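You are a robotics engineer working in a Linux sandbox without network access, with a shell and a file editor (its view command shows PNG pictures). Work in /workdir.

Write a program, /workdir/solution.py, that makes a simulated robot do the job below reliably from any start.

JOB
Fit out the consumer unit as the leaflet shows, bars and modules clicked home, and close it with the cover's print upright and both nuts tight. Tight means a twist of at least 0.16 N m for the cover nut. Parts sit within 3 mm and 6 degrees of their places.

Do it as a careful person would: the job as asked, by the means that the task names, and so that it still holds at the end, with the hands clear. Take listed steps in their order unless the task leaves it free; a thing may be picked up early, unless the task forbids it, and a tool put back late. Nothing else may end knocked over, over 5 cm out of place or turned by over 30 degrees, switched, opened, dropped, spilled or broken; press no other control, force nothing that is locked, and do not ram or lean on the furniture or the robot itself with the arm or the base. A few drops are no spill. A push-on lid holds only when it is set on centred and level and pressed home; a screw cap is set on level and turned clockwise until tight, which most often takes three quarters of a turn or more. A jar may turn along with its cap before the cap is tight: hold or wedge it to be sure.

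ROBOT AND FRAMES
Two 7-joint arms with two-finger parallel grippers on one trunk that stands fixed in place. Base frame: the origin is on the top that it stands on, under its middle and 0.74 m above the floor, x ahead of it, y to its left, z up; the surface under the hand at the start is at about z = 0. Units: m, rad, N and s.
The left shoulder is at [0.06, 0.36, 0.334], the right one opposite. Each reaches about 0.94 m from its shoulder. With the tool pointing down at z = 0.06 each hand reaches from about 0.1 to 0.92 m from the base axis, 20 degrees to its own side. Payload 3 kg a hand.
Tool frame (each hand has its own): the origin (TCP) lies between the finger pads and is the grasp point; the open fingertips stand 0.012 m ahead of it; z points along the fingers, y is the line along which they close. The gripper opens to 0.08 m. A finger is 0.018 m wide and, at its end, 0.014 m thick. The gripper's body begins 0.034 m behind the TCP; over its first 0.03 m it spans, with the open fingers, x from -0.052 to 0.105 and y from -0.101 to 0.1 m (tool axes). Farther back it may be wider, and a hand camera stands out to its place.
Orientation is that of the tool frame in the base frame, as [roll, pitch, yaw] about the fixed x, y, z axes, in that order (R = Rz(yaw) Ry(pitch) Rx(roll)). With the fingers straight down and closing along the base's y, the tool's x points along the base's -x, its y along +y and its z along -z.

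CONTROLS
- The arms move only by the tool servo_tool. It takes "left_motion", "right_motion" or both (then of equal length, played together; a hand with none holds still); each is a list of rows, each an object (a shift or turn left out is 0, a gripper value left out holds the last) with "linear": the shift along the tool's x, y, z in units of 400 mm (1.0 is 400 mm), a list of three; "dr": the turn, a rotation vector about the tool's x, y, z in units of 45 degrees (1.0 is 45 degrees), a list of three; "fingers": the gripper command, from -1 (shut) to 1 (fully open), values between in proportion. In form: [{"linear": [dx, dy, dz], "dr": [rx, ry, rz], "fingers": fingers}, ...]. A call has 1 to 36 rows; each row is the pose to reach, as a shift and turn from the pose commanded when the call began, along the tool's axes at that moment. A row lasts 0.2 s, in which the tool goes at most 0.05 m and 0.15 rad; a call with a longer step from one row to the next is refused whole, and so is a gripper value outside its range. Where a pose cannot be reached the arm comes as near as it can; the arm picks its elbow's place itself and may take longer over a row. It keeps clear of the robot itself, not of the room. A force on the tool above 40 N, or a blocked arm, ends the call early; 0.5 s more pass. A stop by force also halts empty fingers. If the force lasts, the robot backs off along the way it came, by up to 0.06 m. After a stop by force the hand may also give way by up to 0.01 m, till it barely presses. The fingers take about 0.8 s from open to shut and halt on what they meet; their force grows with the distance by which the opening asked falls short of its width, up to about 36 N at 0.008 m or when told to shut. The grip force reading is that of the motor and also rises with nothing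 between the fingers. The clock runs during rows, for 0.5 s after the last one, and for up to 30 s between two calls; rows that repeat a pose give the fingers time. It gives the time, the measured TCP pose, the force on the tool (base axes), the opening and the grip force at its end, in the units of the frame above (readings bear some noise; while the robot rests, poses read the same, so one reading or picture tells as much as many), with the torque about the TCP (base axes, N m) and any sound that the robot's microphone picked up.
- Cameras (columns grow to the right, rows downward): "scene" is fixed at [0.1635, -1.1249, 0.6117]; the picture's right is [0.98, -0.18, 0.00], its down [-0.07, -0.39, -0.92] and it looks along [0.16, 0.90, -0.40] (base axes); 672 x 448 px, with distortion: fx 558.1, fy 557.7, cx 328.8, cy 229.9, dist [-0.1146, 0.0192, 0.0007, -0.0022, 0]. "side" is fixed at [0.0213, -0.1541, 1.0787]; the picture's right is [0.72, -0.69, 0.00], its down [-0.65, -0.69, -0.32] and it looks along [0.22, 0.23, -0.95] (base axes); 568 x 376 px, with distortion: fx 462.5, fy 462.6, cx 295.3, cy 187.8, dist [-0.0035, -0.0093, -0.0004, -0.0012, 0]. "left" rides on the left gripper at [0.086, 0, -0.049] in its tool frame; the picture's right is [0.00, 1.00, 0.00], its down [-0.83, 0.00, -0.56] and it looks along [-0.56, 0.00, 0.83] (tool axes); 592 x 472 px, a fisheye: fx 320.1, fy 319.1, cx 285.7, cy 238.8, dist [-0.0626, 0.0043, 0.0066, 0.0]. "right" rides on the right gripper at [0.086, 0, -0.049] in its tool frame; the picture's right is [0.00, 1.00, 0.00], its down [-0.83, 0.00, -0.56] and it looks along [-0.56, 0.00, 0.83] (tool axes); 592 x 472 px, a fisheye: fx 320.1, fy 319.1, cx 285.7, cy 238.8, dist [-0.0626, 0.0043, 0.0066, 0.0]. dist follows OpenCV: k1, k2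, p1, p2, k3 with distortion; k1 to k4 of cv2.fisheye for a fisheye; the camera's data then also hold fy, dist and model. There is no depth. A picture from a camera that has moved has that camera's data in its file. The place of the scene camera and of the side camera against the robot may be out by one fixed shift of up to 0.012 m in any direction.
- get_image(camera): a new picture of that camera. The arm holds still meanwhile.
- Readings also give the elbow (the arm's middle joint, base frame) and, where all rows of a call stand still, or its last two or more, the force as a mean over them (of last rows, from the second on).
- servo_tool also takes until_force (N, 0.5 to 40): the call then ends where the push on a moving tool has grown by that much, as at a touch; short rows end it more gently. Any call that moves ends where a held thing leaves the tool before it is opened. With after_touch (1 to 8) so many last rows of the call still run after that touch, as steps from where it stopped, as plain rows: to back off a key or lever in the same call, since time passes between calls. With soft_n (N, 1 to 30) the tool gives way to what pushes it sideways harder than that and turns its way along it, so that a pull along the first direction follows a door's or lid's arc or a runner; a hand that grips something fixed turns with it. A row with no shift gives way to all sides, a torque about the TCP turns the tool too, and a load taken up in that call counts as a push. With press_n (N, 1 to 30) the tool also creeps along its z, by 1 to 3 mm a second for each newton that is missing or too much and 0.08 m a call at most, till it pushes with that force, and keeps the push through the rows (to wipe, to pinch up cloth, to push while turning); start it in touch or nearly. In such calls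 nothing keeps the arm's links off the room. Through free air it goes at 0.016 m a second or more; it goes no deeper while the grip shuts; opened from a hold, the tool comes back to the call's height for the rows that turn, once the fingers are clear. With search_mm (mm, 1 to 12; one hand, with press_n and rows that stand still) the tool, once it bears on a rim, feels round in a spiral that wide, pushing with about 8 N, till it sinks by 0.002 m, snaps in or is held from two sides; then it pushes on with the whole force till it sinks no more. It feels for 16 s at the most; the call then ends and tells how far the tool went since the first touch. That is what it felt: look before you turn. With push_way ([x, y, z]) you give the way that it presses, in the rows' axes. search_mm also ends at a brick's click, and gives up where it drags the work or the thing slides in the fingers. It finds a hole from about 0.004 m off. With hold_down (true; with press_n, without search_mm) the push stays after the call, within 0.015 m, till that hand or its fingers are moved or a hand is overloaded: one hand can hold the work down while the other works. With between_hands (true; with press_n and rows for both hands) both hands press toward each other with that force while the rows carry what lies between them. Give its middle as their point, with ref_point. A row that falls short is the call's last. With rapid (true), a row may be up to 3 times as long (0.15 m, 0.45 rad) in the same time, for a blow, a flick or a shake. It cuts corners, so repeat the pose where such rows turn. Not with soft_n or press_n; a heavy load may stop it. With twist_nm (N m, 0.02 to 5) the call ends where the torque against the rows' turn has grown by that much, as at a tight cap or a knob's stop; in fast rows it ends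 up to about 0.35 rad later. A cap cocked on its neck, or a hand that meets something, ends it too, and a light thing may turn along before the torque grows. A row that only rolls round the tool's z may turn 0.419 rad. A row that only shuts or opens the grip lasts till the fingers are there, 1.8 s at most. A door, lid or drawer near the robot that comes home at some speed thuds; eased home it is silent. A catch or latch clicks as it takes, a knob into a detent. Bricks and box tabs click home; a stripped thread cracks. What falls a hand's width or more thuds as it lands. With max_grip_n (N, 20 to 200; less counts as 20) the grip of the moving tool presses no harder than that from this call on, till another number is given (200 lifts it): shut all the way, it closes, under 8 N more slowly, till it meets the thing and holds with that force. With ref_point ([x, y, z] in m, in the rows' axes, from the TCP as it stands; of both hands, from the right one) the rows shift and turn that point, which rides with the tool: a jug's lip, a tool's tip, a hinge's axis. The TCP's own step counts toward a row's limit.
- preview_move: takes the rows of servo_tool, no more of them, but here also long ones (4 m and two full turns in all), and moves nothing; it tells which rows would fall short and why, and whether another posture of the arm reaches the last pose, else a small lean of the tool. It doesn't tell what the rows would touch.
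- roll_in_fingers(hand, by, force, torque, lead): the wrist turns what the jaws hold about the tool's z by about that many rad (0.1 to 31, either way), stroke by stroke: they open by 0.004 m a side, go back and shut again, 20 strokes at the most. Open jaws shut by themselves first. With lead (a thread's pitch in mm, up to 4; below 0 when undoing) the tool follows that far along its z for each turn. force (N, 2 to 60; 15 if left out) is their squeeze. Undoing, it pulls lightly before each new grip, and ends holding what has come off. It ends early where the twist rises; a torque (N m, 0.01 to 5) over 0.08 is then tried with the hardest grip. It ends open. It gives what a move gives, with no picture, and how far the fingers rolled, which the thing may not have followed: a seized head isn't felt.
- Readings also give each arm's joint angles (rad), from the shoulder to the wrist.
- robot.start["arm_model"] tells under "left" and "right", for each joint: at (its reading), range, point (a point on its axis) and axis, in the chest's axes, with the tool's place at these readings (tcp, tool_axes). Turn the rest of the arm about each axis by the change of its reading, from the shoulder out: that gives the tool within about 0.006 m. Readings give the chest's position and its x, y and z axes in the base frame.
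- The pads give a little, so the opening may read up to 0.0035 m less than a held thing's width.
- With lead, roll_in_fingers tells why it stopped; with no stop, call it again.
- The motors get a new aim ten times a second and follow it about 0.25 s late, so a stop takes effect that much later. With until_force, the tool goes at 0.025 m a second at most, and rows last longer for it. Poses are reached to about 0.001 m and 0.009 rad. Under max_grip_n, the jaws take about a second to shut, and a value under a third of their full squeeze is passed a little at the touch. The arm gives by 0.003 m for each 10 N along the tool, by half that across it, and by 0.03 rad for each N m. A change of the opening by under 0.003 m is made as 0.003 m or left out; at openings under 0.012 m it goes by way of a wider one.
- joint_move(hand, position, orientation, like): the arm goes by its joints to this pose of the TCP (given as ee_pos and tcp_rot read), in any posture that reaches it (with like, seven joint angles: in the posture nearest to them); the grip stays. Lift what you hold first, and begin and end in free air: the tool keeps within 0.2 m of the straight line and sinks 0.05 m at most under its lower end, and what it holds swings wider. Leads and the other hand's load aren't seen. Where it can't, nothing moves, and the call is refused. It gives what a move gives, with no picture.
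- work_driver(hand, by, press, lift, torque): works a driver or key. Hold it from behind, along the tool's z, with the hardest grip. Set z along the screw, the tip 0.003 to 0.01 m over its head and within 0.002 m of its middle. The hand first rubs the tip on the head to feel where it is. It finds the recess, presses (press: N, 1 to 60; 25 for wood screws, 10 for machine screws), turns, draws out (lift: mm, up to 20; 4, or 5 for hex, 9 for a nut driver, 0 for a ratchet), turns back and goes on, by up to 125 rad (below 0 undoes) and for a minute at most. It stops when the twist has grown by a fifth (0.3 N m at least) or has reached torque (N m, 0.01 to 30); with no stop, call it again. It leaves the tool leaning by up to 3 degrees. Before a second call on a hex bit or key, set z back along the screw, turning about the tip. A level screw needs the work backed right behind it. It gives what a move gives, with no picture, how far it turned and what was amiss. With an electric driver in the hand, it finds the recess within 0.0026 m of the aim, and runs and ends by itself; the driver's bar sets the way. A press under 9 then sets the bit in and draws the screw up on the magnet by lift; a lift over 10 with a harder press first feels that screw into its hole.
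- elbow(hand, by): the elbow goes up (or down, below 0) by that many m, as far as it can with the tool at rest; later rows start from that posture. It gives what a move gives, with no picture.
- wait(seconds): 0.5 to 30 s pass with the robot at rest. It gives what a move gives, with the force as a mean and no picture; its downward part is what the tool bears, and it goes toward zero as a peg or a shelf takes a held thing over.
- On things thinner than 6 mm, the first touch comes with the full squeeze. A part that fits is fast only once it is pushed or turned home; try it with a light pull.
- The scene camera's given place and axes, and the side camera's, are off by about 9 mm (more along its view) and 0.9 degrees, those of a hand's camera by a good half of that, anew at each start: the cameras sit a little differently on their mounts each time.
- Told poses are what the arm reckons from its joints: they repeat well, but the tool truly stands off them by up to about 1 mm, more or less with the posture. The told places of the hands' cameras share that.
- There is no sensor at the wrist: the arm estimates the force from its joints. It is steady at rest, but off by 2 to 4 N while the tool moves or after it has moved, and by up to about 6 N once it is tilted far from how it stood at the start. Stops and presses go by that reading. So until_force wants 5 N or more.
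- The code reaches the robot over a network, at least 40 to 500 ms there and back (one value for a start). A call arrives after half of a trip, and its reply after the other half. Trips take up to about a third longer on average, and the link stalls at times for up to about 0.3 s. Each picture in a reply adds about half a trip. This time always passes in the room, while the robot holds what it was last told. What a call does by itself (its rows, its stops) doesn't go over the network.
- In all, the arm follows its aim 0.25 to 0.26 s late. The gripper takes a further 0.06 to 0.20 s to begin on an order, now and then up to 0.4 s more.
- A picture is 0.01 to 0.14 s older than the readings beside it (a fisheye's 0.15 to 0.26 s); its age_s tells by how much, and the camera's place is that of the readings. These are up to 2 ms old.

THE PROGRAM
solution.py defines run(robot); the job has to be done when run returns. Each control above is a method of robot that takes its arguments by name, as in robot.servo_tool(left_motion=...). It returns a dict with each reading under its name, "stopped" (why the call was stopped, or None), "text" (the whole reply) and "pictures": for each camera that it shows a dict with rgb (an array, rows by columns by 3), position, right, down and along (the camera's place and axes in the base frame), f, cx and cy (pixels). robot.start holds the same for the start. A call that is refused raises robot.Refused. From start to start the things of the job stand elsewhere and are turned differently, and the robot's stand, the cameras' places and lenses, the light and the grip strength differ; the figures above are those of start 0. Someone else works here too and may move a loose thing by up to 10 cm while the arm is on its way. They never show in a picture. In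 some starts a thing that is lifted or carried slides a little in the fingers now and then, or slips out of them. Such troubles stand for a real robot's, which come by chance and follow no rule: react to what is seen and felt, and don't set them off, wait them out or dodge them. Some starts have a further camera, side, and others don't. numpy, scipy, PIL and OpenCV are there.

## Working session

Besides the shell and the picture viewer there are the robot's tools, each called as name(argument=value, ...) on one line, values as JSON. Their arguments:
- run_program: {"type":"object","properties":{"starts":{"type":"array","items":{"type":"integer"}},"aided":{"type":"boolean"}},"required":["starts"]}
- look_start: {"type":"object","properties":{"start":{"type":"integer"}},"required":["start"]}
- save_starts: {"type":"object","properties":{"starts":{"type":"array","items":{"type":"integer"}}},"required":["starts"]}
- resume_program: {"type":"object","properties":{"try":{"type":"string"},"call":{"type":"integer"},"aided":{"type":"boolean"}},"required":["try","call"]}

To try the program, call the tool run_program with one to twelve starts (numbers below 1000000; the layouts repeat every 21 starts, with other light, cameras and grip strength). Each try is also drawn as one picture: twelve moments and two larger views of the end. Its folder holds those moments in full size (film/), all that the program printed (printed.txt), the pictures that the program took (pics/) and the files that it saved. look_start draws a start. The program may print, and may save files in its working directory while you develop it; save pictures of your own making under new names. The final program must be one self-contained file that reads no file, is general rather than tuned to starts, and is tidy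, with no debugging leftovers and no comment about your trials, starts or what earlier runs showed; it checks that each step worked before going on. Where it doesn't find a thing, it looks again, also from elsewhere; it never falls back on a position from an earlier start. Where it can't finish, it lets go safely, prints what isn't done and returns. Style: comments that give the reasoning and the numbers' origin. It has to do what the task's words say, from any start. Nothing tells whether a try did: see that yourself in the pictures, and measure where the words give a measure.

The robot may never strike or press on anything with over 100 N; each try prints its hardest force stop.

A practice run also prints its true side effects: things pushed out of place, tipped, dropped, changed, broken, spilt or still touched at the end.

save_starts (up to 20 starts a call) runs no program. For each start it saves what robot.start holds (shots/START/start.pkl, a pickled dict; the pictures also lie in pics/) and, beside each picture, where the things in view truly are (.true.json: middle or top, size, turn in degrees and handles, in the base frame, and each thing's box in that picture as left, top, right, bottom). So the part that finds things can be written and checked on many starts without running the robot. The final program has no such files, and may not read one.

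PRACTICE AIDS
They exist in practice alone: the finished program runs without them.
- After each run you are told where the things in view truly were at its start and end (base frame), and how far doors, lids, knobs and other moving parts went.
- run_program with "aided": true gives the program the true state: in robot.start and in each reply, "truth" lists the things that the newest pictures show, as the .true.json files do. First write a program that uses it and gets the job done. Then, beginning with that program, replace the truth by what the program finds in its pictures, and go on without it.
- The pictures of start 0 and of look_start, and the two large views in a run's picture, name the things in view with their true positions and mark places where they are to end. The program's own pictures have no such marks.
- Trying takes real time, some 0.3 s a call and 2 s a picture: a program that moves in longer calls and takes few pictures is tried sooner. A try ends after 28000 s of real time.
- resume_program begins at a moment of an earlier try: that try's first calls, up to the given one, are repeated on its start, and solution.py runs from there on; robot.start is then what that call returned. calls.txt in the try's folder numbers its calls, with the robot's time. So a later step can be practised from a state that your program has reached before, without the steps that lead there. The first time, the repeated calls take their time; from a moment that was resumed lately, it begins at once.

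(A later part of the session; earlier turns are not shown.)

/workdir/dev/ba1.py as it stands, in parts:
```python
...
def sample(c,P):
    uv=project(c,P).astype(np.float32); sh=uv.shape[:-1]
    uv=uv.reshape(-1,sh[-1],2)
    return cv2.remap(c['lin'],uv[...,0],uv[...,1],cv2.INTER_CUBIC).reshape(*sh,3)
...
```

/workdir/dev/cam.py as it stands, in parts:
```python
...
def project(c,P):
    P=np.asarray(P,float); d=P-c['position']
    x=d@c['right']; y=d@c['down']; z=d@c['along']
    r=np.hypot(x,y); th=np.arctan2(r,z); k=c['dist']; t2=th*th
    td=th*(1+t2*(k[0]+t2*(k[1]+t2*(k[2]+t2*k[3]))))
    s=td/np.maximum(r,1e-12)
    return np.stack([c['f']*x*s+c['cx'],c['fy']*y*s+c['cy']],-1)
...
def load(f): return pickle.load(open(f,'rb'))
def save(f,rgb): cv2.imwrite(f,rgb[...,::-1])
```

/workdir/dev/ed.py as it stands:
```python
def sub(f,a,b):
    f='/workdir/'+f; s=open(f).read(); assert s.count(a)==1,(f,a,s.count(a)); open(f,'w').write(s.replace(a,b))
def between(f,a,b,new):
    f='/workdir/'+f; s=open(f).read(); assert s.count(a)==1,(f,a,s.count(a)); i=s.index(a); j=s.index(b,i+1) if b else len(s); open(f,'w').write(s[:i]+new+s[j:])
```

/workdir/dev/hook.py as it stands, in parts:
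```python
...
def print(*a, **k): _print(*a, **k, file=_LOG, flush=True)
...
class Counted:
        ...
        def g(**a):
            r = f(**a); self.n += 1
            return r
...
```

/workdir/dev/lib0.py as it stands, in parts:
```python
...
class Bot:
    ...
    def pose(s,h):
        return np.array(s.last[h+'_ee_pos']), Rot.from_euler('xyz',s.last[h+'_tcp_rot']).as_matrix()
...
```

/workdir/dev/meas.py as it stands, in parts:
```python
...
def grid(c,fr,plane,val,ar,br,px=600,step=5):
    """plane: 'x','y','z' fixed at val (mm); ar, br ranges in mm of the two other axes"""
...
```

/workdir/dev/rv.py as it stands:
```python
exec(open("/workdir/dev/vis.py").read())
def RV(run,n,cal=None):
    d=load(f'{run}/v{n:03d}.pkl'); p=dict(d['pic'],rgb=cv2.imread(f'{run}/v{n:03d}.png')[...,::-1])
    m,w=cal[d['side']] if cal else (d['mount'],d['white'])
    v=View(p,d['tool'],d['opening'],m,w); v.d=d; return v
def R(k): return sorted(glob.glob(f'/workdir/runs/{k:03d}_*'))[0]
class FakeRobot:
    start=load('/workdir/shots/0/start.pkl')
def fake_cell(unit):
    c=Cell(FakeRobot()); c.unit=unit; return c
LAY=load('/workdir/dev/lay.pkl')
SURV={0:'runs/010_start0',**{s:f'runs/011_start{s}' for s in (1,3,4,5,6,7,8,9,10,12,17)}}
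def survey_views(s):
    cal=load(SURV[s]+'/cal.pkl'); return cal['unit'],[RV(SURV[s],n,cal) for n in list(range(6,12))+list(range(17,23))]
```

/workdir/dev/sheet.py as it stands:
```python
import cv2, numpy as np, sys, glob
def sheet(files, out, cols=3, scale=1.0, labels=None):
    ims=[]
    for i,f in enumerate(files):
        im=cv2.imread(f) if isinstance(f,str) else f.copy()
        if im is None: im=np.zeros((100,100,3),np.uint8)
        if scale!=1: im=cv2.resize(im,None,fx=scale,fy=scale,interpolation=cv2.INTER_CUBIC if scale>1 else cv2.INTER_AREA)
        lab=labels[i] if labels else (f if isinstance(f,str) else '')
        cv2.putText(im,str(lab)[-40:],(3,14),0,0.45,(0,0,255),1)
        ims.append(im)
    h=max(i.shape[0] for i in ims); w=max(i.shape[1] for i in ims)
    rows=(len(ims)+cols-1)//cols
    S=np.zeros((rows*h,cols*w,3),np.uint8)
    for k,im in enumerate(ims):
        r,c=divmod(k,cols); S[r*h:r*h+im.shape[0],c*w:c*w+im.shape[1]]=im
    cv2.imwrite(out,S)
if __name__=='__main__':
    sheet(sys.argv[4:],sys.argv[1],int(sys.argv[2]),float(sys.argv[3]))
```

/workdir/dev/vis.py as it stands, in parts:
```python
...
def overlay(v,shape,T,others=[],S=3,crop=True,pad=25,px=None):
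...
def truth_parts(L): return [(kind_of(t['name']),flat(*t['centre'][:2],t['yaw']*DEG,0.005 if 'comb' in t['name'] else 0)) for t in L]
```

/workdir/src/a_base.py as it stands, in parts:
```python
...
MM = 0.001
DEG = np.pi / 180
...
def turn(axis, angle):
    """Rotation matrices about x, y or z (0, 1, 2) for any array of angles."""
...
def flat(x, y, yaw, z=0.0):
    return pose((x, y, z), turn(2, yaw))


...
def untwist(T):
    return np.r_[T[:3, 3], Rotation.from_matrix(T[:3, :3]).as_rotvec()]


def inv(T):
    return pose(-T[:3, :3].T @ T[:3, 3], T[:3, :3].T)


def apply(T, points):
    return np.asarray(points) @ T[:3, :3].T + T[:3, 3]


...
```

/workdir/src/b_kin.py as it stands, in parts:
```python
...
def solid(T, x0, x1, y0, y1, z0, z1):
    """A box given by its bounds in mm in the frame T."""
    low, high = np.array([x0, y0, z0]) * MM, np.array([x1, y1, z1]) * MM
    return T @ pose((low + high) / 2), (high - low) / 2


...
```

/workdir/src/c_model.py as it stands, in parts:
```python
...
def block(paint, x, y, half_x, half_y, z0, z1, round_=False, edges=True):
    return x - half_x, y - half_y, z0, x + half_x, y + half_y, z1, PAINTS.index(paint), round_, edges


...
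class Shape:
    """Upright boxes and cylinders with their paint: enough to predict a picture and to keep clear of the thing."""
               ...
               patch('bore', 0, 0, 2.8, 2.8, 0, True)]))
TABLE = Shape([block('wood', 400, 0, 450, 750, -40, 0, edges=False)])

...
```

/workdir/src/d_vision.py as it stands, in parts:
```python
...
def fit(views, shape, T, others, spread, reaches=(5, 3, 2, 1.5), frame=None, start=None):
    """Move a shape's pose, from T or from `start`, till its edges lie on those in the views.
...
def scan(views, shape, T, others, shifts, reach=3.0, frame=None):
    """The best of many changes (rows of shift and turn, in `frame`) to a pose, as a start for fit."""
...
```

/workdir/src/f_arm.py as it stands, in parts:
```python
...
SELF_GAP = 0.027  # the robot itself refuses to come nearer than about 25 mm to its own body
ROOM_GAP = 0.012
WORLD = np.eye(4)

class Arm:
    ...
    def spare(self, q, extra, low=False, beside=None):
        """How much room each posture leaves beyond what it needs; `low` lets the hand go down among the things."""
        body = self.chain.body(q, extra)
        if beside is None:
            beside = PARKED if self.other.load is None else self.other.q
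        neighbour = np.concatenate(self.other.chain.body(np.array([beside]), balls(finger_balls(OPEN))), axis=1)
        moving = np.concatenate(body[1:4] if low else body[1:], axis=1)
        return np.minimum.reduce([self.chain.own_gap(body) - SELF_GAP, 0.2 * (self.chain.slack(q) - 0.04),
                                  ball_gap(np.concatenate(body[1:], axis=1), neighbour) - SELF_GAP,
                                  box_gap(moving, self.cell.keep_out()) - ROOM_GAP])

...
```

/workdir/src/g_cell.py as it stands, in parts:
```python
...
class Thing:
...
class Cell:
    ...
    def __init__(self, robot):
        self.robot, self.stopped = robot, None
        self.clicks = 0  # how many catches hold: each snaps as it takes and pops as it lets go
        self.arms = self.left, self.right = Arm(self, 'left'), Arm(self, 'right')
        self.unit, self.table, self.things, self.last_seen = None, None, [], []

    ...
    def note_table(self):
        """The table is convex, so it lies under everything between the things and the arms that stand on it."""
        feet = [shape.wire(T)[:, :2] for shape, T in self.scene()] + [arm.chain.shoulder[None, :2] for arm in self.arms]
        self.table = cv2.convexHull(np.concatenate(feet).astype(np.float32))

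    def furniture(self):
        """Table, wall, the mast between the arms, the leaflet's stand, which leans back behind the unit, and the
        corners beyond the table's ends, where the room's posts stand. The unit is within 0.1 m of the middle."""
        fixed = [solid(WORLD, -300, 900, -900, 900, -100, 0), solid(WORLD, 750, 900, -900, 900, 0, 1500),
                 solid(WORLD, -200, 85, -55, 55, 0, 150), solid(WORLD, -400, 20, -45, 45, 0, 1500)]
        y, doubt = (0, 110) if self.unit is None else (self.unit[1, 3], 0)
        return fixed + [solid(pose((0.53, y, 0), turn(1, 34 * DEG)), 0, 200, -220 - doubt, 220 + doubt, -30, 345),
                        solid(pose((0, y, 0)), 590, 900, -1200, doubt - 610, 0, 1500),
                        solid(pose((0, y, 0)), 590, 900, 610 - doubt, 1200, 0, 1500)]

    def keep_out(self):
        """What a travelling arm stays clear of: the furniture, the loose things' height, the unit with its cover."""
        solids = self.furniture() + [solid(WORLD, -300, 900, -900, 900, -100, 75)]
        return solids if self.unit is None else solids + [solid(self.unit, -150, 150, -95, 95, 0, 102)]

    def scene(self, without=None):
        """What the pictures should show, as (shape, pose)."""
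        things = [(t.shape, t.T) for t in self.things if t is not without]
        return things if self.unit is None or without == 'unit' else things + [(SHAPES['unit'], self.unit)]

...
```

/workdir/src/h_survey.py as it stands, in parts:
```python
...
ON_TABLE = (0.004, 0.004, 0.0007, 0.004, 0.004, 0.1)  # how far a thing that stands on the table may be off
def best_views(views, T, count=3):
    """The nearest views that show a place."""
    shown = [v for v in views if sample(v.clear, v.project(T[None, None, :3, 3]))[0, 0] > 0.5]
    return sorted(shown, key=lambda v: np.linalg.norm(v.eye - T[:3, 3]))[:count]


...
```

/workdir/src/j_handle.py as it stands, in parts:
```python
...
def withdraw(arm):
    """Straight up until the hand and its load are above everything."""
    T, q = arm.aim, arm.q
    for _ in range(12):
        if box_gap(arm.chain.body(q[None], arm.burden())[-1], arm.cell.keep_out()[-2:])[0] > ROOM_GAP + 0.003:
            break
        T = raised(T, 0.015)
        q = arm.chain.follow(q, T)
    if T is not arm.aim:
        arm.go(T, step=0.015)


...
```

```bash
cd /workdir && cat src/h_survey.py src/e_find.py; cat dev/vis.py; ls shots
```

```text
# ---------------------------------------------------------------- looking round

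CAMERA, GAZE = np.array([0.086, 0, -0.049]), np.array([-0.56, 0, 0.83])  # in the tool frame, as the robot's data give them
AREA = (0.08, -0.70), (0.68, 0.70)  # the part of the table that the hands can work on
# Camera places for the left arm (mirrored for the right): each spot of AREA is seen from at least three.
LOOKOUTS = [(0.40, 0.10), (0.22, 0.08), (0.25, 0.27), (0.42, 0.30), (0.44, 0.50), (0.24, 0.50)]


def viewpoint(target, distance, yaw, lean):
    R = downward(yaw, lean)
    return pose(np.asarray(target) - R @ (CAMERA + distance * GAZE), R)


def look_from(arm, poses):
    """A view from the first of some poses that the arm can get to."""
    for T in poses:
        if arm.ranked(T, arm.burden()):
            arm.travel_to(T)
            return arm.look()
    raise NoWay(f'the {arm.side} arm cannot get to a place to look from')


def look_down(arm, x, y, height=0.33):
    """With the camera's side toward the arm's own base and leaning by 34 degrees, the camera looks straight down."""
    inward = np.arctan2(arm.chain.shoulder[1] - y, arm.chain.shoulder[0] - x)
    return look_from(arm, (viewpoint((x, y, height + dz), 0, inward + swing * DEG, lean * DEG)
                           for dz in (0, 0.06) for lean in (30, 15, 45) for swing in (0, 45, -45)))


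def find_unit(cell):
    """The strip and the pockets make the unit unmistakable. The least blue part of a view is wood: a first white."""
    for arm, x, y in ((cell.left, 0.34, 0.05), (cell.left, 0.34, 0.3), (cell.right, 0.34, -0.05), (cell.right, 0.34, -0.3)):
        arm.take_over()
        view = look_down(arm, x, y, 0.38)
        colours = view.rgb[view.clear > 0]
        blueness = colours[:, 2] / (colours[:, 0] + 1)
        arm.white = np.median(colours[blueness < np.percentile(blueness, 40)], axis=0) / PAINT['wood']
        view.correct(arm.mount, arm.white)
        T = next(Plan([view], (0.1, y - 0.35), (0.62, y + 0.35)).candidates(SHAPES['unit'], WORLD, cell.furniture()[2:4]))[1]
        T, support = fit([view], SHAPES['unit'], T, [], (0.008, 0.008, 0.008, 0.01, 0.01, 0.05), (7, 5, 3, 2))
        if support > 0.6:
            return flat(*T[:2, 3], yaw_of(T))
    raise Trouble('the consumer unit is nowhere to be seen')


def floor_colour(view, unit):
    """The colour of the case's floor, in the free lanes on both sides of the rail."""
    points = np.array([(x, y, 15) for x in range(-110, 111, 5) for y in (-40, -35, -30, 30, 35, 40)]) * MM
    pixels = view.project(apply(unit, points))[None]
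    return np.median(sample(view.rgb, pixels)[sample(view.clear, pixels) > 0], axis=0)


def calibrate(arm):
    """Find how the camera sits on the hand: the unit must come out level and in one place from every side."""
    cell, shape = arm.cell, SHAPES['unit']
    middle, yaw = apply(cell.unit, (0, 0, 0.02)), yaw_of(cell.unit)
    views = [look_from(arm, (viewpoint(middle, distance + far, yaw + (side + swing) * DEG, lean * DEG)
                             for far in (0, 0.04, 0.08) for swing in (0, 20, -20)))
             for side, distance, lean in ((0, 0.21, 0), (-45, 0.27, 30), (-90, 0.21, 5), (-135, 0.27, 30), (180, 0.21, 0))]
    for needed, span in ((2, 18), (3, 6), (4, 3)):
        steps = np.arange(-span, span + 1, 3)
        arm.white = np.median([floor_colour(view, cell.unit) for view in views], axis=0)
        sights = []
        for view in views:
            view.correct(arm.mount, arm.white)
            T = scan([view], shape, cell.unit, [], grid(steps, steps, steps[::2], yaw=(-1, 1)), 4)
            T, support = fit([view], shape, T, [], [0.006] * 3 + [0.02] * 3, (7, 5, 3, 2, 1.5))
            if support > 0.7:
                sights.append((view.told, inv(view.T) @ T))
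        if len(sights) < needed:
            raise Trouble(f'the {arm.side} camera does not see the unit well enough')

        def misses(v):
            # The arm's poses are good to about 0.5 mm and 0.004 rad; the mount is off by about 6 mm and 0.01 rad.
            off = [untwist(inv(cell.unit @ flat(*v[6:])) @ told @ twist(v[:6]) @ seen) for told, seen in sights]
            return np.r_[(np.array(off) / ([0.0005] * 3 + [0.004] * 3)).ravel(), v[:6] / ([0.006] * 3 + [0.01] * 3)]

        v = least_squares(misses, np.zeros(9), loss='soft_l1', x_scale=0.001).x
        arm.mount, cell.unit = twist(v[:6]), cell.unit @ flat(*v[6:])
    return views


def looks_down(arm, places, height=0.33):
    """Views from those of some places that the arm can get to."""
    views = []
    for x, y in places:
        with contextlib.suppress(NoWay):
            views.append(look_down(arm, x, y, height))
    return views


def sweep(arm, shift=0.0):
    return looks_down(arm, [(x + shift, (y + shift) * np.sign(arm.chain.shoulder[1])) for x, y in LOOKOUTS])


WANTED = ['cover', 'neutral', 'earth'] + [colour for colour, _ in ROW] + ['comb', 'inlet', 'inlet', 'nut', 'nut']
ON_TABLE = (0.004, 0.004, 0.0007, 0.004, 0.004, 0.1)  # how far a thing that stands on the table may be off


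def best_views(views, T, count=3):
    """The nearest views that show a place."""
    shown = [v for v in views if sample(v.clear, v.project(T[None, None, :3, 3]))[0, 0] > 0.5]
    return sorted(shown, key=lambda v: np.linalg.norm(v.eye - T[:3, 3]))[:count]


def refine(views, shape, T, others, span=4.5):
    """The exact pose of a thing on the table near T, and the share of its edges that the views have there."""
    frame, steps = pose(apply(T, shape.centre)), np.arange(-span, span + 0.1, 1.5)
    T = scan(views, shape, T, others, grid(steps, steps, yaw=range(-9, 10, 3)), 2.5, frame)
    return fit(views, shape, T, others, ON_TABLE, (3, 2, 1.5), pose(apply(T, shape.centre)))


def take_stock(cell, views, area=AREA):
    """Add to the known things those that are still missing and that the views show."""
    plan = Plan(views, *area)
    for kind in dict.fromkeys(WANTED):
        count = missing(cell).count(kind)
        shape, found = SHAPES[kind], []
        rest = pose((0, 0, 0.005)) if kind == 'comb' else WORLD
        taken = cell.furniture()[1:] + [s.bounds(T) for s, T in cell.scene() if s is not SHAPES['holder']]
        for score, T in itertools.islice(plan.candidates(shape, rest, taken), 25 if count else 0):
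            chosen = apart(found)[:count]
            if score < 0.4 or (len(chosen) == count and score < 0.88 * min(f[1] for f in chosen)):
                break
            T, support = refine(best_views(views, T), shape, T, cell.scene())
            if support > (0.5 if kind == 'nut' else 0.55) and all(np.linalg.norm((T - t.T)[:3, 3]) > 0.013 for t in cell.loose()):
                found.append((score * support, score, T))
        cell.things += [Thing(kind, T) for *_, T in apart(found)[:count]]


def apart(found):
    """Of findings (merit, ..., pose) for one place, only the best."""
    kept = []
    for finding in sorted(found, key=lambda f: -f[0]):
        if all(np.linalg.norm(finding[-1][:2, 3] - other[-1][:2, 3]) > 0.018 for other in kept):
            kept.append(finding)
    return kept


def missing(cell):
    return [kind for kind in dict.fromkeys(WANTED) for _ in range(WANTED.count(kind) - sum(t.kind == kind for t in cell.things))]


def survey(cell):
    cell.unit = find_unit(cell)
    views = []
    for arm in cell.arms:
        arm.take_over()
        calibrate(arm)
        views += sweep(arm)
    take_stock(cell, views)
    cell.things += [Thing('holder', t.T) for t in cell.things if t.kind == 'comb']
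    cell.note_table()


# ---------------------------------------------------------------- looking for what has gone

def check_things(cell, views):
    """Forget those loose things that the views should show and do not."""
    for thing in cell.loose():
        near, others = best_views(views, thing.T), cell.scene(without=thing)
        edges = [e for e in (Edges(view, thing.shape, thing.T, others) for view in near) if len(e.points) > 15]
        if len(edges) > 1 and max(e.support(thing.T[None])[0] for e in edges) < 0.7:
            T, support = refine(near, thing.shape, thing.T, others)
            debug(f'check {thing.kind} {support:.2f}', inv(thing.T) @ T)
            if support > 0.6:
                thing.T = T
            elif np.linalg.norm(near[0].eye[:2] - thing.T[:2, 3]) < 0.25:
                cell.things.remove(thing)


def paints_of(kinds):
    """The paints that cover most of some things."""
    return {p for shape in map(SHAPES.get, kinds) for p in shape.paint[shape.bulky & (shape.half.max(axis=1) > 0.2 * shape.size.max())]}


def suspects(cell, views, area):
    """Where to look closer, as (middle, half width): at patches in the colour of what is missing, and, because grey
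    on grey hardly shows from afar, at the unit."""
    windows = [Window(view, cell.backdrop(), view.eye * [1, 1, 0], 0.32, 2 * MM) for view in views]
    ground = Ground(cell.scene(), *area)
    covered = cv2.GaussianBlur(ground.covered(windows, paints_of(missing(cell))), (0, 0), 1.5)
    places = ground.points.reshape(-1, 3)
    beyond = np.array([-cv2.pointPolygonTest(cell.table, (x, y), True) for x, y in places[:, :2].tolist()])
    # Past the things' own places may lie the table's edge, and the floor is grey too.
    covered = covered.ravel() * np.clip(1.2 - 5 * beyond, 0.2, 1) * (np.abs(apply(inv(cell.unit), places)[:, :2]) > (0.14, 0.085)).any(axis=1)
    found = [(0.2, apply(cell.unit, (0, 0, 0.04)), 0.18)] * bool((ground.height > 0.012).any())
    while len(found) < 4 and covered.max() > 0.08:
        peak = places[covered.argmax()]
        near = np.linalg.norm(places - peak, axis=1) < 0.08
        found.append((covered.max(), np.average(places[near], axis=0, weights=np.maximum(covered[near], 0) ** 2), 0.1))
        covered[near] = 0
    debug('suspects ' + ' '.join(f'{f[0]:.2f} {f[1].round(2)}' for f in found))
    return [f[1:] for f in sorted(found, key=lambda f: -f[0])]


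def look_round(cell, middle, distance):
    """Slanted views of a place from all sides that the nearer arm can get to."""
    arm, views = cell.left if middle[1] > 0 else cell.right, []
    arm.take_over()
    for yaw in np.array([0, 70, 140, -140, -70]) * DEG:
        with contextlib.suppress(NoWay):
            views.append(look_from(arm, (viewpoint(middle, distance + far, yaw + swing * DEG, lean * DEG)
                                         for far in (0, 0.05) for lean in (0, 12) for swing in (0, 20, -20))))
    return views


def settled(views, thing, others):
    """A thing that lies nearly flat on the table lies exactly so."""
    shape, T = thing.shape, thing.T
    if thing.kind == 'nut':  # round, so its x may as well be level
        T = T @ flat(0, 0, -np.arctan2(T[2, 0], T[2, 1]))
    face = face_of(shape, T)
    if face is None:
        return T
    T = flat(*apply(T, shape.centre)[:2], yaw_of(T @ pose(R=FACES[face].T))) @ shape.resting(FACES[face])
    return fit(views, shape, T, others, ON_TABLE, (3, 2, 1.5), pose(apply(T, shape.centre)))[0]


def examine(cell, views, middle, half):
    """Add the one missing thing that best explains close views of a place, in any pose. False if none does."""
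    half += 0.12 * ('cover' in missing(cell))
    windows = [Window(view, cell.backdrop(), middle, half, max(MM, half / 150)) for view in views]
    ground, found = Ground(cell.scene(), middle[:2] - half, middle[:2] + half), []
    for kind in dict.fromkeys(missing(cell)):
        odds = np.maximum(ground.covered(windows, paints_of([kind])), 0) ** 2 + 0.01 * (ground.height > 0.012) + 1e-6
        worth, support, T = best_pose(SHAPES[kind], views, windows, ground, cell.scene(), odds)
        debug(f'examine {kind} {worth:.2f} {support:.2f} {apply(T, SHAPES[kind].centre).round(3)} {T[2, :3].round(2)}')
        if support > 0.6 and worth > 1:
            found.append((worth, Thing(kind, T)))
    if found:
        thing = max(found, key=lambda f: f[0])[1]
        thing.T = settled(views, thing, cell.scene())
        cell.things.append(thing)
    return bool(found)


def search(cell, views, area):
    check_things(cell, views)
    take_stock(cell, views, area)
    for middle, half in suspects(cell, views, area) if missing(cell) else ():
        close = look_round(cell, middle, 0.14 + 0.8 * half + 0.1 * ('cover' in missing(cell)))
        check_things(cell, close)
        while len(close) > 1 and missing(cell) and examine(cell, close, middle, half):
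            check_things(cell, close)
        if not missing(cell):
            return


def find_again(cell):
    """Look for what is missing: round the places where it was last seen, then all over the table from new places."""
    # On their sides the modules look alike, so only those that stand keep their names.
    for thing in [t for t in cell.things if t.fallen]:
        cell.lose(thing)
    while cell.last_seen and missing(cell):
        x, y = np.clip(cell.last_seen.pop(0), *AREA)
        arm = cell.left if y > 0 else cell.right
        arm.take_over()
        views = looks_down(arm, [(max(x + dx, 0.25), y + dy) for dx, dy in ((0.05, 0), (-0.03, 0.07), (-0.03, -0.07))], 0.3)
        search(cell, views, np.clip([(x - 0.2, y - 0.2), (x + 0.2, y + 0.2)], *AREA))
    cell.last_seen.clear()
    for shift in (0.03, -0.02):
        views = []
        for arm in cell.arms if missing(cell) else ():
            arm.take_over()
            views += sweep(arm, shift)
        if views:
            search(cell, views, AREA)


# ---------------------------------------------------------------- finding things anywhere on the table

SPOT = 2.5 * MM
TONE_SPREAD = np.array([0.18, 0.1, 0.13], np.float32)  # how far a tone strays between lights and cameras


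def pattern(shape, rest):
    """A shape from above, as groups of points of one height and paint, and a ring of free air (paint None)."""
    corners = shape.wire(rest)[:, :3]
    low, high = corners.min(axis=0) - 6 * MM, corners.max(axis=0) + 6 * MM
    x, y = np.meshgrid(np.arange(low[0], high[0], MM), np.arange(low[1], high[1], MM))
    tops = np.c_[x.ravel(), y.ravel(), np.ones(x.size)]
    depth, paint, _ = shape.cast(apply(inv(rest), tops), np.tile(-rest[2, :3], (x.size, 1)))
    inside = np.isfinite(depth)
    level = np.round((1 - np.where(inside, depth, 1)) / (3 * MM))
    groups = {(z, p): inside & (level == z) & (paint == p) for z, p in set(zip(level[inside], paint[inside]))}
    apart = cv2.distanceTransform((~inside).reshape(x.shape).astype(np.uint8), cv2.DIST_L2, 3).ravel()
    groups[round(0.6 * level.max()), None] = (apart > 2.5) & (apart < 6)
    cores = {key: cv2.erode(g.reshape(x.shape).astype(np.uint8), np.ones((2, 2))).ravel() > 0 for key, g in groups.items()}
    return [(z * 3 * MM, p, tops[core, :2][::core.sum() // 1500 + 1]) for (z, p), core in cores.items() if core.sum() >= 12]


class Plan:
    """Views merged on level planes: how much each spot at some height looks like a paint, or like free air."""

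    def __init__(self, views, low, high):
        self.views, self.maps = views, {}
        self.spots = np.dstack(np.meshgrid(*(np.arange(a, b, SPOT) for a, b in zip(low, high))))

    def level(self, z):
        return np.dstack([self.spots, np.full(self.spots.shape[:2], z)])

    def map(self, z, paint):
        if (z, paint) not in self.maps:
            points, wood = self.level(z), tone(np.array(PAINT['wood']))
            wanted = wood if paint is None else tone(COLOURS[paint])
            spread = TONE_SPREAD + 0.2 * np.abs(wanted - wood)  # blur mixes in the surroundings
            total, weights, most = np.zeros((3,) + points.shape[:2])
            for view in self.views:
                pixels = view.project(points)
                clear = sample(view.clear, pixels) * (view.eye[2] > z + 0.02)
                like = clear / (1 + (((sample(view.tones, pixels) - wanted) / spread) ** 2).sum(axis=-1) / 6) ** 3
                # Near and steep views are the sharpest and the least hidden.
                weight = (view.eye[2] - z) ** 4 / ((points - view.eye) ** 2).sum(axis=-1) ** 4
                total, weights, most = total + like * weight, weights + clear * weight, np.maximum(most, like)
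            # Air is free if any view sees the table through it.
            self.maps[z, paint] = (most if paint is None else total / (weights + 1e-3)).astype(np.float32)
        return self.maps[z, paint]

    def outside(self, solids):
        points = self.level(0.005).reshape(-1, 3)
        inside = [(np.abs(apply(inv(T), points)) < half).all(axis=1) for T, half in solids]
        return ~np.any(inside, axis=0).reshape(self.spots.shape[:2])

    def candidates(self, shape, rest, taken):
        """Places outside the boxes `taken` for a shape that rests so, best first: (score from 0 to 1, pose)."""
        groups, yaws = pattern(shape, rest), np.arange(0, 360, 5) * DEG
        # A small mark tells as much about a thing's kind as a large plain face.
        weights = np.array([min(len(points), 200) ** 0.5 for *_, points in groups])
        reach = int(max(np.linalg.norm(points, axis=1).max() for *_, points in groups) / SPOT) + 1
        bins = (np.arange(-reach, reach + 2) - 0.5) * SPOT
        scores = np.zeros(yaws.shape + self.spots.shape[:2], np.float32)
        for score, R in zip(scores, turn(2, yaws)[:, :2, :2]):
            for (z, paint, points), weight in zip(groups, weights / weights.sum()):
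                kernel = np.histogram2d(*(R @ points.T)[::-1], bins)[0]
                score += weight * np.log(cv2.filter2D(self.map(z, paint), -1, kernel / kernel.sum()) + 0.05)
        scores = np.exp(scores) * self.outside(taken)
        while scores.max() > 0:
            k, row, column = np.unravel_index(scores.argmax(), scores.shape)
            yield scores[k, row, column], flat(*self.spots[row, column], yaws[k]) @ rest
            alike = np.abs(wrap(yaws - yaws[k])) < 150 * DEG  # turned end for end, it is another candidate
            scores[alike, max(row - 7, 0):row + 8, max(column - 7, 0):column + 8] = 0
import sys,pickle,glob,time; sys.path.insert(0,'/workdir/dev')
import os
for f in sorted(glob.glob('/workdir/src/[a-y]_*.py')): exec(compile(open(f).read(),f,'exec'))
from sheet import sheet
def debug(*a): pass
def _fmt(T): return ''
np.set_printoptions(precision=4,suppress=True,linewidth=200)
def load(f): return pickle.load(open(f,'rb'))
def overlay(v,shape,T,others=[],S=3,crop=True,pad=25,px=None):
    e=Edges(v,shape,T,others); off,tr=e.offsets(T,2) if len(e.points) else ([],[])
    uv=v.project(apply(T,e.points)) if len(e.points) else v.project(T[None,:3,3])
    lo=np.maximum(uv.min(0)-pad,0).astype(int) if crop else np.zeros(2,int); hi=np.minimum(uv.max(0)+pad,[592,472]).astype(int) if crop else np.array([592,472])
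    if px: S=px/max(hi-lo)
    im=cv2.resize(v.rgb[lo[1]:hi[1],lo[0]:hi[0],::-1].astype(np.uint8),None,fx=S,fy=S,interpolation=cv2.INTER_CUBIC)
    for p,o,t in zip(uv,off,tr):
        c=(0,255,0) if t>0.3 and abs(o)<0.6 else (0,200,255) if t>0.3 else (255,0,255)
        cv2.circle(im,tuple((((p-lo+0.5)*S-0.5)*16).astype(int)),20,c,-1,cv2.LINE_AA,4)
    return im
def render(v,scene,k=2):
    u,w=np.meshgrid(np.arange(0,592,k),np.arange(0,472,k)); px=np.c_[u.ravel(),w.ravel()].astype(float)
    d,p,c=trace(scene+[v.hand,(TABLE,np.eye(4))],v,v.rays(px))
    return p.reshape(u.shape),c.reshape(u.shape+(3,)),v.image[::k,::k]
NAMES={'inlet':'inlet','comb':'comb','cover':'cover','neutral':'neutral','earth':'earth','stair':'orange'}
def kind_of(n):
    for k,v in NAMES.items():
        if k in n: return v
    return n.split()[0]
def truth_parts(L): return [(kind_of(t['name']),flat(*t['centre'][:2],t['yaw']*DEG,0.005 if 'comb' in t['name'] else 0)) for t in L]
0
1
10
11
12
13
14
15
16
17
18
19
2
3
4
5
6
7
8
9
```

```bash
cd /workdir && cat > dev/t54.py <<'E'
exec(open("dev/rv.py").read())
from scipy.optimize import minimize
vs=[RV('runs/039_start5',n) for n in range(89,95)]; unit=vs[0].d['unit']
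S,Tt=np.meshgrid(np.arange(240,-240,-1.)*MM,np.arange(340,-30,-1.)*MM)
inner=(abs(S)<0.19)&(Tt>0.01)&(Tt<0.3)
def rect(v,x,lean,yaw):
    P=apply(flat(x*MM,-0.119,yaw*DEG)@pose(R=turn(1,lean*DEG)),np.stack([0*S,S,Tt],-1).reshape(-1,3))
    u=v.project(P).reshape(*S.shape,2).astype(np.float32)
    return cv2.remap(v.rgb.astype(np.float32),u[...,0],u[...,1],cv2.INTER_LINEAR),sample(v.clear,u)>0.5
def score(*p):
    R=[rect(v,*p) for v in vs]; G=[(cv2.GaussianBlur(i.mean(2),(0,0),1.5)-cv2.GaussianBlur(i.mean(2),(0,0),6),o&inner) for i,o in R]
    return np.mean([np.corrcoef(a[o&p],b[o&p])[0,1] for (a,o),(b,p) in itertools.combinations(G,2) if (o&p).sum()>5000])
p0=np.array([530,31.5,-4.])
r=minimize(lambda p:-score(*p),p0,method='Nelder-Mead',options=dict(xatol=0.1,fatol=1e-3,initial_simplex=p0+np.r_[np.zeros((1,3)),np.diag([4,1.5,2])]))
print(r.x,r.fun)
R=[rect(v,*r.x) for v in vs]
im=np.nanmedian([np.where(o[...,None],i,np.nan) for i,o in R],axis=0); im=np.nan_to_num(im)
np.save('dev/leaflet.npy',im)
cv2.imwrite('view/a.png',cv2.resize(im[...,::-1].astype(np.uint8),None,fx=2,fy=2,interpolation=cv2.INTER_CUBIC))
E
python3 dev/t54.py 2>&1 | tail -3
```

```text
/workdir/dev/t54.py:17: RuntimeWarning: All-NaN slice encountered
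  im=np.nanmedian([np.where(o[...,None],i,np.nan) for i,o in R],axis=0); im=np.nan_to_num(im)
[531.9489  29.9485  -2.5961] -0.9379866284456784
```

View /workdir/view/a.png

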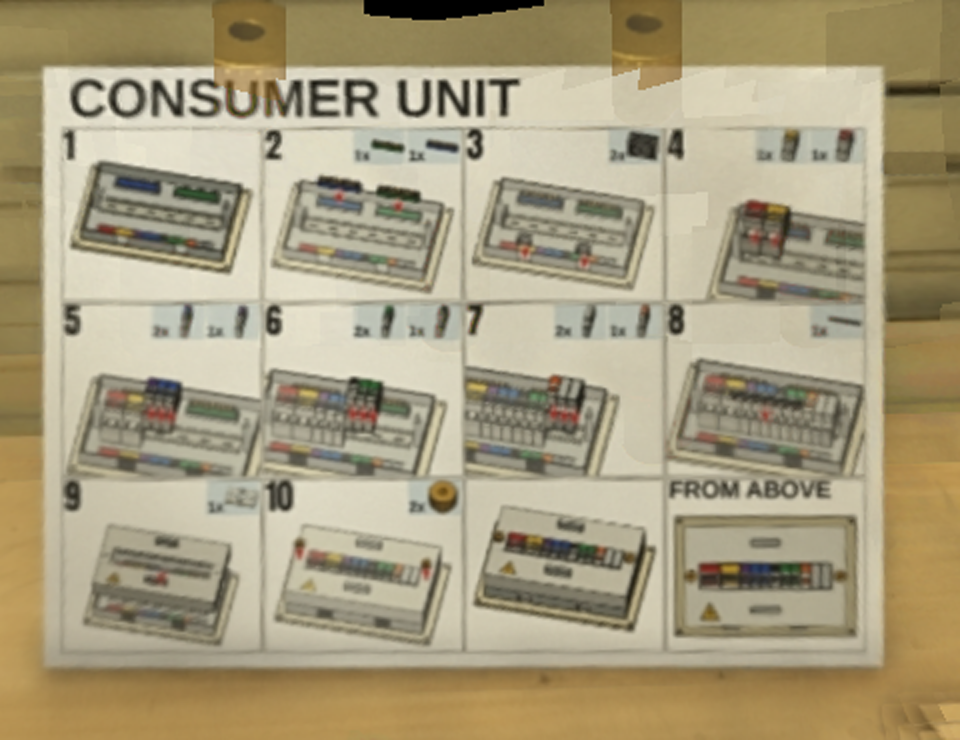

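```bash
cd /workdir && cat > dev/t55.py <<'E'
exec(open("dev/rv.py").read())
from scipy.optimize import minimize
tpl=np.load('dev/leaflet.npy')[33:333,22:442].mean(2); tpl=cv2.resize(tpl,(140,100),interpolation=cv2.INTER_AREA)
S,Tt=np.meshgrid((210-1.5-3*np.arange(140))*MM,(307-1.5-3*np.arange(100))*MM)
def bp(i,s): return cv2.GaussianBlur(i,(0,0),s)-cv2.GaussianBlur(i,(0,0),4*s)
def proj(p,P):
    Rm=np.array([p['right'],p['down'],p['along']]); Q=(P-p['position'])@Rm.T
    K=np.array([[p['f'],0,p['cx']],[0,p.get('fy',p['f']),p['cy']],[0,0,1.]])
    return cv2.projectPoints(Q,np.zeros(3),np.zeros(3),K,np.array(p.get('dist',[0]*5),float))[0].reshape(-1,2)
for s in range(20):
    st=load(f'shots/{s}/start.pkl'); out=[]
    uy=[T for k,T in LAY[s] if k=='comb'][0][1,3]+0.27 if isinstance(LAY[s],list) else LAY[s][0][1,3]
    for cam in ('scene','side'):
        if cam not in st['pictures']: continue
        p=st['pictures'][cam]; g=p['rgb'].astype(np.float32).mean(2)
        cs=np.stack([0*S,S,Tt],-1)
        def score(x,y,yaw,sg):
            P=apply(flat(x*MM,uy+y*MM,yaw*DEG)@pose(R=turn(1,30*DEG)),cv2.resize(cs,(35,25)).reshape(-1,3))
            u=cv2.resize(proj(p,P).reshape(25,35,2),(140,100)).astype(np.float32)
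            im=cv2.remap(g,u[...,0],u[...,1],cv2.INTER_LINEAR,borderMode=cv2.BORDER_REPLICATE); ok=(u>2).all(-1)&(u<np.array(g.shape[::-1])-3).all(-1)
            return np.corrcoef(bp(im,sg)[ok],bp(tpl,sg)[ok])[0,1] if ok.sum()>2000 else 0
        b=max((score(x,y,w,2.5),x,y,w) for x in range(500,571,8) for y in range(-60,61,12) for w in (-6,-2,2,6))
        p0=np.array(b[1:],float)
        r=minimize(lambda q:-score(*q,1.5),p0,method='Nelder-Mead',options=dict(xatol=0.2,fatol=1e-3,initial_simplex=p0+np.r_[np.zeros((1,3)),np.diag([4,5,2])]))
        out.append(f'{cam} {r.x.round(1)} {-r.fun:.2f}')
    print(s,round(uy,3),*out)
E
python3 -c "
import pickle; L=pickle.load(open('/workdir/dev/lay.pkl','rb')); print(type(L[0]), str(L[0])[:300])"; timeout 570 python3 dev/t55.py
```

```text
<class 'list'> [{'name': 'cable inlet', 'centre': [0.166, 0.137, 0.012], 'size': [0.031, 0.014, 0.024], 'yaw': -92.0, 'tilt': 0, 'foot_top_z': [0.0, 0.024]}, {'name': 'cable inlet', 'centre': [0.208, 0.014, 0.012], 'size': [0.031, 0.014, 0.024], 'yaw': -101.0, 'tilt': 0, 'foot_top_z': [0.0, 0.024]}, {'name': 'combTraceback (most recent call last):
  File "/workdir/dev/t55.py", line 12, in <module>
    uy=[T for k,T in LAY[s] if k=='comb'][0][1,3]+0.27 if isinstance(LAY[s],list) else LAY[s][0][1,3]
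              ^^^
ValueError: too many values to unpack (expected 2)
```

```bash
cd /workdir && sed -i "s/    uy=.*/    uy=[T for k,T in truth_parts(LAY[s]) if k=='comb'][0][1,3]+0.27/" dev/t55.py; timeout 570 python3 dev/t55.py; cat dev/t50.py
```

```text
0 0.1 scene [572.1  39.5   4.3] 0.64 side [551.3   8.5   3.8] 0.82
1 0.05 scene [532.9  30.9  -6. ] 0.90 side [536.8  28.5  -5. ] 0.30
2 0.0 scene [493.2  -3.6  -3.5] 0.34 side [537.6 -14.3  -1.5] 0.43
3 0.05 scene [525.2  60.8   3.5] 0.88 side [ 477.9 -103.     5.8] 0.39
4 -0.05 scene [516.5  66.   -4.4] 0.80 side [531.2  46.7  -4.6] 0.52
5 -0.1 scene [526.5   9.4  -2.1] 0.84 side [545.5 -22.1  -2.5] 0.62
6 0.1 scene [508.6 -38.9  -2.1] 0.63 side [521.4  20.4  -0.4] 0.66
7 0.05 scene [518.5  -0.4  -4.7] 0.52 side [531.1  -3.5  -5.4] 0.94
8 -0.05 scene [520.5  51.1   0.9] 0.78 side [477.3  20.8   1. ] 0.71
9 -0.1 scene [497.8  14.    0.6] 0.47 side [541.3   1.6   0.7] 0.49
10 0.05 scene [499.9  14.5   1.9] 0.19 side [499.4  12.4   2.2] 0.73
11 0.0 scene [552.5 -17.8   3.3] 0.92 side [543.6   0.8   3.8] 0.34
12 0.1 scene [495.6  48.6   0.5] 0.92 side [514.7  59.7   1.6] 0.30
13 0.1 scene [538.   -5.6  -0.7] 0.53 side [522.1 -51.3  -0.7] 0.85
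14 -0.1 scene [524.4  -9.9   0.6] 0.41 side [538.3 -55.5   3. ] 0.38
15 0.05 scene [549.4  13.1   0.9] 0.40 side [535.4 -21.8   2. ] 0.53
16 0.0 scene [554.4  20.6  -0.2] 0.87 side [514.2  54.    8.8] 0.16
17 0.1 scene [536.6  -6.1  -2. ] 0.90 side [541.5 -14.6  -0.9] 0.98
18 0.0 scene [507.4 -21.    3.3] 0.92 side [541.3 -47.5   1.9] 0.47
19 0.05 scene [526.7  24.7   4.5] 0.86 side [499.7   3.1   3.2] 0.36
# dry run of the fetch planning over layouts
exec(open("dev/rv.py").read())
def pick(choice, thing):
    a=choice.arm; a.load,a.held,a.width=thing,choice.grasp.held,choice.grasp.width; line.append(f'{thing.kind[:3]}:{a.side[0]}{choice.cost:.0f}'); return True
def put_down(arm, spot):
    arm.load.T=spot; arm.load=None; line.append(f'->({spot[0,3]:.2f},{spot[1,3]:.2f},{yaw_of(spot)/DEG:.0f})')
def tow(cell, bar, goal):
    pl=next(glide_plans(cell,bar,goal),None)
    if not pl: raise Trouble('no tow')
    bar.T=pl[-1][-1]; line.append(f'[tow {len(pl[-1])}]')
for s in map(int,sys.argv[1:]):
    L=LAY[s]; uy=[t for t in L if 'comb' in t['name']][0]['centre'][1]+0.27; U=flat(0.36,uy,-np.pi/2)
    c=fake_cell(U); c.things=[Thing(k,T) for k,T in truth_parts(L)]; c.things+=[Thing('holder',t.T) for t in c.things if t.kind=='comb']
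    ps=[(0.477,uy-0.377),(0.585,uy-0.357)]; c.things+=[Thing('nut',flat(*p,0)) for p in ps]
    c.note_table(); line=[]; t0=time.time()
    c.things+=[]
    for i,(k,m,p) in enumerate(STEPS):
        goals = {kind: c.unit @ place for kind, _, place in STEPS + STEPS[:i:-1] + [STEPS[i]]}
        if not c.loose(k): line.append(k+'?'); continue
        try: a=fetch(c,k,goals); t=a.load; a.load=None
        except Trouble as e: line.append(f'FAIL {e}'); t=c.loose(k)[0]
        t.T=U@(COMB_SEAT if k=='comb' else p); t.seated=True
    print(s,' '.join(line),round(time.time()-t0),'s',flush=True)
```

```bash
cd /workdir && cat dev/ed.py && python3 - <<'E'
exec(open('/workdir/dev/ed.py').read())
sub('c_model',"TABLE = Shape(","""# The leaflet's board, with z along it from its foot; it leans back by 30 degrees on a light stand 140 mm deep.
LEAFLET, LEANING = Shape([block('white', 1, 0, 1, 210, 7, 307)]), pose(R=turn(1, 30 * DEG))
TABLE = Shape(""")
between('g_cell',"    def furniture(self):","    def keep_out",'''    def furniture(self):
        """Table, wall, the mast between the arms, the leaflet's stand, and the corners beyond the table's ends, where
        the room's posts stand. Until the unit and the leaflet have been measured, all room that they may take is kept."""
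        fixed = [solid(WORLD, -300, 900, -900, 900, -100, 0), solid(WORLD, 750, 900, -900, 900, 0, 1500),
                 solid(WORLD, -200, 85, -55, 55, 0, 150), solid(WORLD, -400, 20, -45, 45, 0, 1500)]
        y, doubt = (0, 110) if self.unit is None else (self.unit[1, 3], 0)
        if self.leaflet is None:
            stand = solid(pose((0.49, y, 0)) @ LEANING, 0, 250, -255 - doubt, 255 + doubt, -30, 345)
        else:
            stand = solid(self.leaflet, -12, 160, -222, 222, -30, 320)
        return fixed + [stand, solid(pose((0, y, 0)), 590, 900, -1200, doubt - 610, 0, 1500),
                        solid(pose((0, y, 0)), 590, 900, 610 - doubt, 1200, 0, 1500)]

''')
sub('g_cell',"self.unit, self.table, self.things, self.last_seen = None, None, [], []","self.unit = self.leaflet = self.table = None\n        self.things, self.last_seen = [], []")
sub('h_survey',"def survey(cell):",'''def find_leaflet(cell, views):
    """The pose of the leaflet, which stands behind the unit and is easily pushed away. None if the views leave doubt."""
    foot = cell.unit @ flat(0, 0.17, 90 * DEG)
    views = best_views(views, foot, 8)
    T = scan(views, LEAFLET, foot @ LEANING, cell.scene(), grid(range(-40, 41, 5), range(-45, 46, 5), yaw=range(-9, 10)), 4, foot)
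    T, support = fit(views, LEAFLET, T, cell.scene(), ON_TABLE, (4, 3, 2), foot)
    debug(f'leaflet {support:.2f}', inv(foot) @ T @ inv(LEANING))
    return T if support > 0.5 else None


def survey(cell):''')
sub('h_survey',"    cell.note_table()\n","    cell.leaflet = find_leaflet(cell, views)\n    cell.note_table()\n")
sub('f_arm',"ROOM_GAP = 0.012\n","ROOM_GAP, TRAVEL_GAP = 0.012, 0.024  # kept from the room in slow and in fast moves\n")
sub('f_arm',"self.cell.keep_out()) - ROOM_GAP])","self.cell.keep_out()) - (ROOM_GAP if low else TRAVEL_GAP)])")
sub('j_handle',"> ROOM_GAP + 0.003","> TRAVEL_GAP + 0.003")
E
cat > dev/t56.py <<'E'
exec(open("dev/rv.py").read())
def debug(t,T): print(s,t,(untwist(T)*1000).round(1),round(time.time()-t0,1))
ims=[]
for s in SURV:
    unit,views=survey_views(s); c=fake_cell(unit); c.things=[Thing(k,T) for k,T in truth_parts(LAY[s])]; t0=time.time()
    T=find_leaflet(c,views)
    if s in (0,1,5): ims+=[overlay(views[i],LEAFLET,T,c.scene(),1,False) for i in (0,6)]
cv2.imwrite('view/a.png',np.vstack([np.hstack(ims[0::2]),np.hstack(ims[1::2])]))
E
python3 dev/t56.py
```

```text
def sub(f,a,b):
    f='/workdir/'+f; s=open(f).read(); assert s.count(a)==1,(f,a,s.count(a)); open(f,'w').write(s.replace(a,b))
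def between(f,a,b,new):
    f='/workdir/'+f; s=open(f).read(); assert s.count(a)==1,(f,a,s.count(a)); i=s.index(a); j=s.index(b,i+1) if b else len(s); open(f,'w').write(s[:i]+new+s[j:])Traceback (most recent call last):
  File "<stdin>", line 2, in <module>
  File "<string>", line 2, in sub
FileNotFoundError: [Errno 2] No such file or directory: '/workdir/c_model'
Traceback (most recent call last):
  File "/workdir/dev/t56.py", line 6, in <module>
    T=find_leaflet(c,views)
      ^^^^^^^^^^^^
NameError: name 'find_leaflet' is not defined
```

View /workdir/view/a.png

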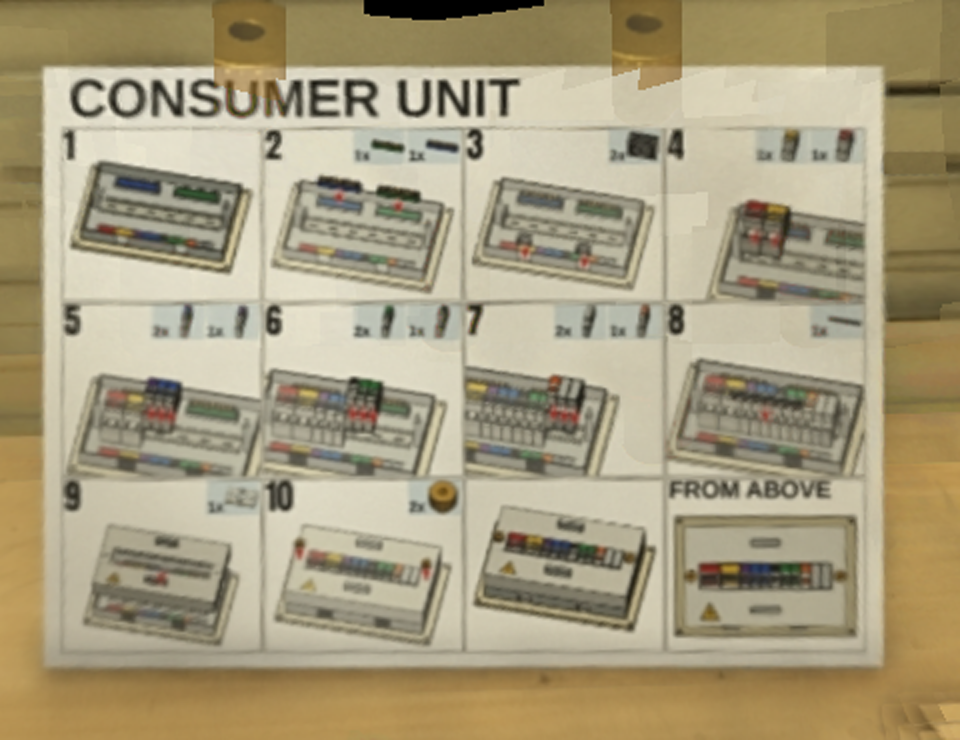

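```bash
cd /workdir && sed -i "s#f='/workdir/'+f;#f='/workdir/'+(f if '/' in f else 'src/'+f+'.py');#" dev/ed.py && python3 - <<'E'
exec(open('/workdir/dev/ed.py').read())
sub('c_model',"TABLE = Shape(","""# The leaflet's board, with z along it from its foot; it leans back by 30 degrees on a light stand 140 mm deep.
LEAFLET, LEANING = Shape([block('white', 1, 0, 1, 210, 7, 307)]), pose(R=turn(1, 30 * DEG))
TABLE = Shape(""")
between('g_cell',"    def furniture(self):","    def keep_out",'''    def furniture(self):
        """Table, wall, the mast between the arms, the leaflet's stand, and the corners beyond the table's ends, where
        the room's posts stand. Until the unit and the leaflet have been measured, all room that they may take is kept."""
        fixed = [solid(WORLD, -300, 900, -900, 900, -100, 0), solid(WORLD, 750, 900, -900, 900, 0, 1500),
                 solid(WORLD, -200, 85, -55, 55, 0, 150), solid(WORLD, -400, 20, -45, 45, 0, 1500)]
        y, doubt = (0, 110) if self.unit is None else (self.unit[1, 3], 0)
        if self.leaflet is None:
            stand = solid(pose((0.49, y, 0)) @ LEANING, 0, 250, -255 - doubt, 255 + doubt, -30, 345)
        else:
            stand = solid(self.leaflet, -12, 160, -222, 222, -30, 320)
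        return fixed + [stand, solid(pose((0, y, 0)), 590, 900, -1200, doubt - 610, 0, 1500),
                        solid(pose((0, y, 0)), 590, 900, 610 - doubt, 1200, 0, 1500)]

''')
sub('g_cell',"self.unit, self.table, self.things, self.last_seen = None, None, [], []","self.unit = self.leaflet = self.table = None\n        self.things, self.last_seen = [], []")
sub('h_survey',"def survey(cell):",'''def find_leaflet(cell, views):
    """The pose of the leaflet, which stands behind the unit and is easily pushed away. None if the views leave doubt."""
    foot = cell.unit @ flat(0, 0.17, 90 * DEG)
    views = best_views(views, foot, 8)
    T = scan(views, LEAFLET, foot @ LEANING, cell.scene(), grid(range(-40, 41, 5), range(-45, 46, 5), yaw=range(-9, 10)), 4, foot)
    T, support = fit(views, LEAFLET, T, cell.scene(), ON_TABLE, (4, 3, 2), foot)
    debug(f'leaflet {support:.2f}', inv(foot) @ T @ inv(LEANING))
    return T if support > 0.5 else None


def survey(cell):''')
sub('h_survey',"    cell.note_table()\n","    cell.leaflet = find_leaflet(cell, views)\n    cell.note_table()\n")
sub('f_arm',"ROOM_GAP = 0.012\n","ROOM_GAP, TRAVEL_GAP = 0.012, 0.024  # kept from the room in slow and in fast moves\n")
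sub('f_arm',"self.cell.keep_out()) - ROOM_GAP])","self.cell.keep_out()) - (ROOM_GAP if low else TRAVEL_GAP)])")
sub('j_handle',"> ROOM_GAP + 0.003","> TRAVEL_GAP + 0.003")
E
python3 dev/t56.py
```

```text
0 leaflet 1.00 [ 0.6  5.8  0.1  0.8 -0.3 70.5] 0.3
1 leaflet 1.00 [ -1.6  25.6  -0.    0.6  -0.4 -85.4] 0.2
3 leaflet 1.00 [-25.2  26.6   0.    0.1   0.4  50.8] 0.2
4 leaflet 0.59 [-13.5  45.3   0.2   0.    0.1 -81.1] 0.4
5 leaflet 0.92 [  3.1  -9.2   0.2  -2.2  -0.4 -47.3] 0.3
6 leaflet 1.00 [-2.  19.7  0.2  1.3 -0.2 -5.4] 0.2
7 leaflet 0.99 [-10.3   8.5   0.1   0.2  -0.6 -84. ] 0.2
8 leaflet 0.86 [-27.1  20.4  -0.1   0.8   1.   15.4] 0.3
9 leaflet 0.67 [-17.4  25.5  -0.1   0.   -0.1 -42.1] 0.3
10 leaflet 0.96 [-23.4  21.4   0.3  -0.1  -0.5  42.8] 0.3
12 leaflet 0.89 [-14.1  54.4   0.2   2.7  -0.3  25.7] 0.3
17 leaflet 1.00 [-12.  -13.8   0.2   0.5  -0.3  -8.3] 0.3
```

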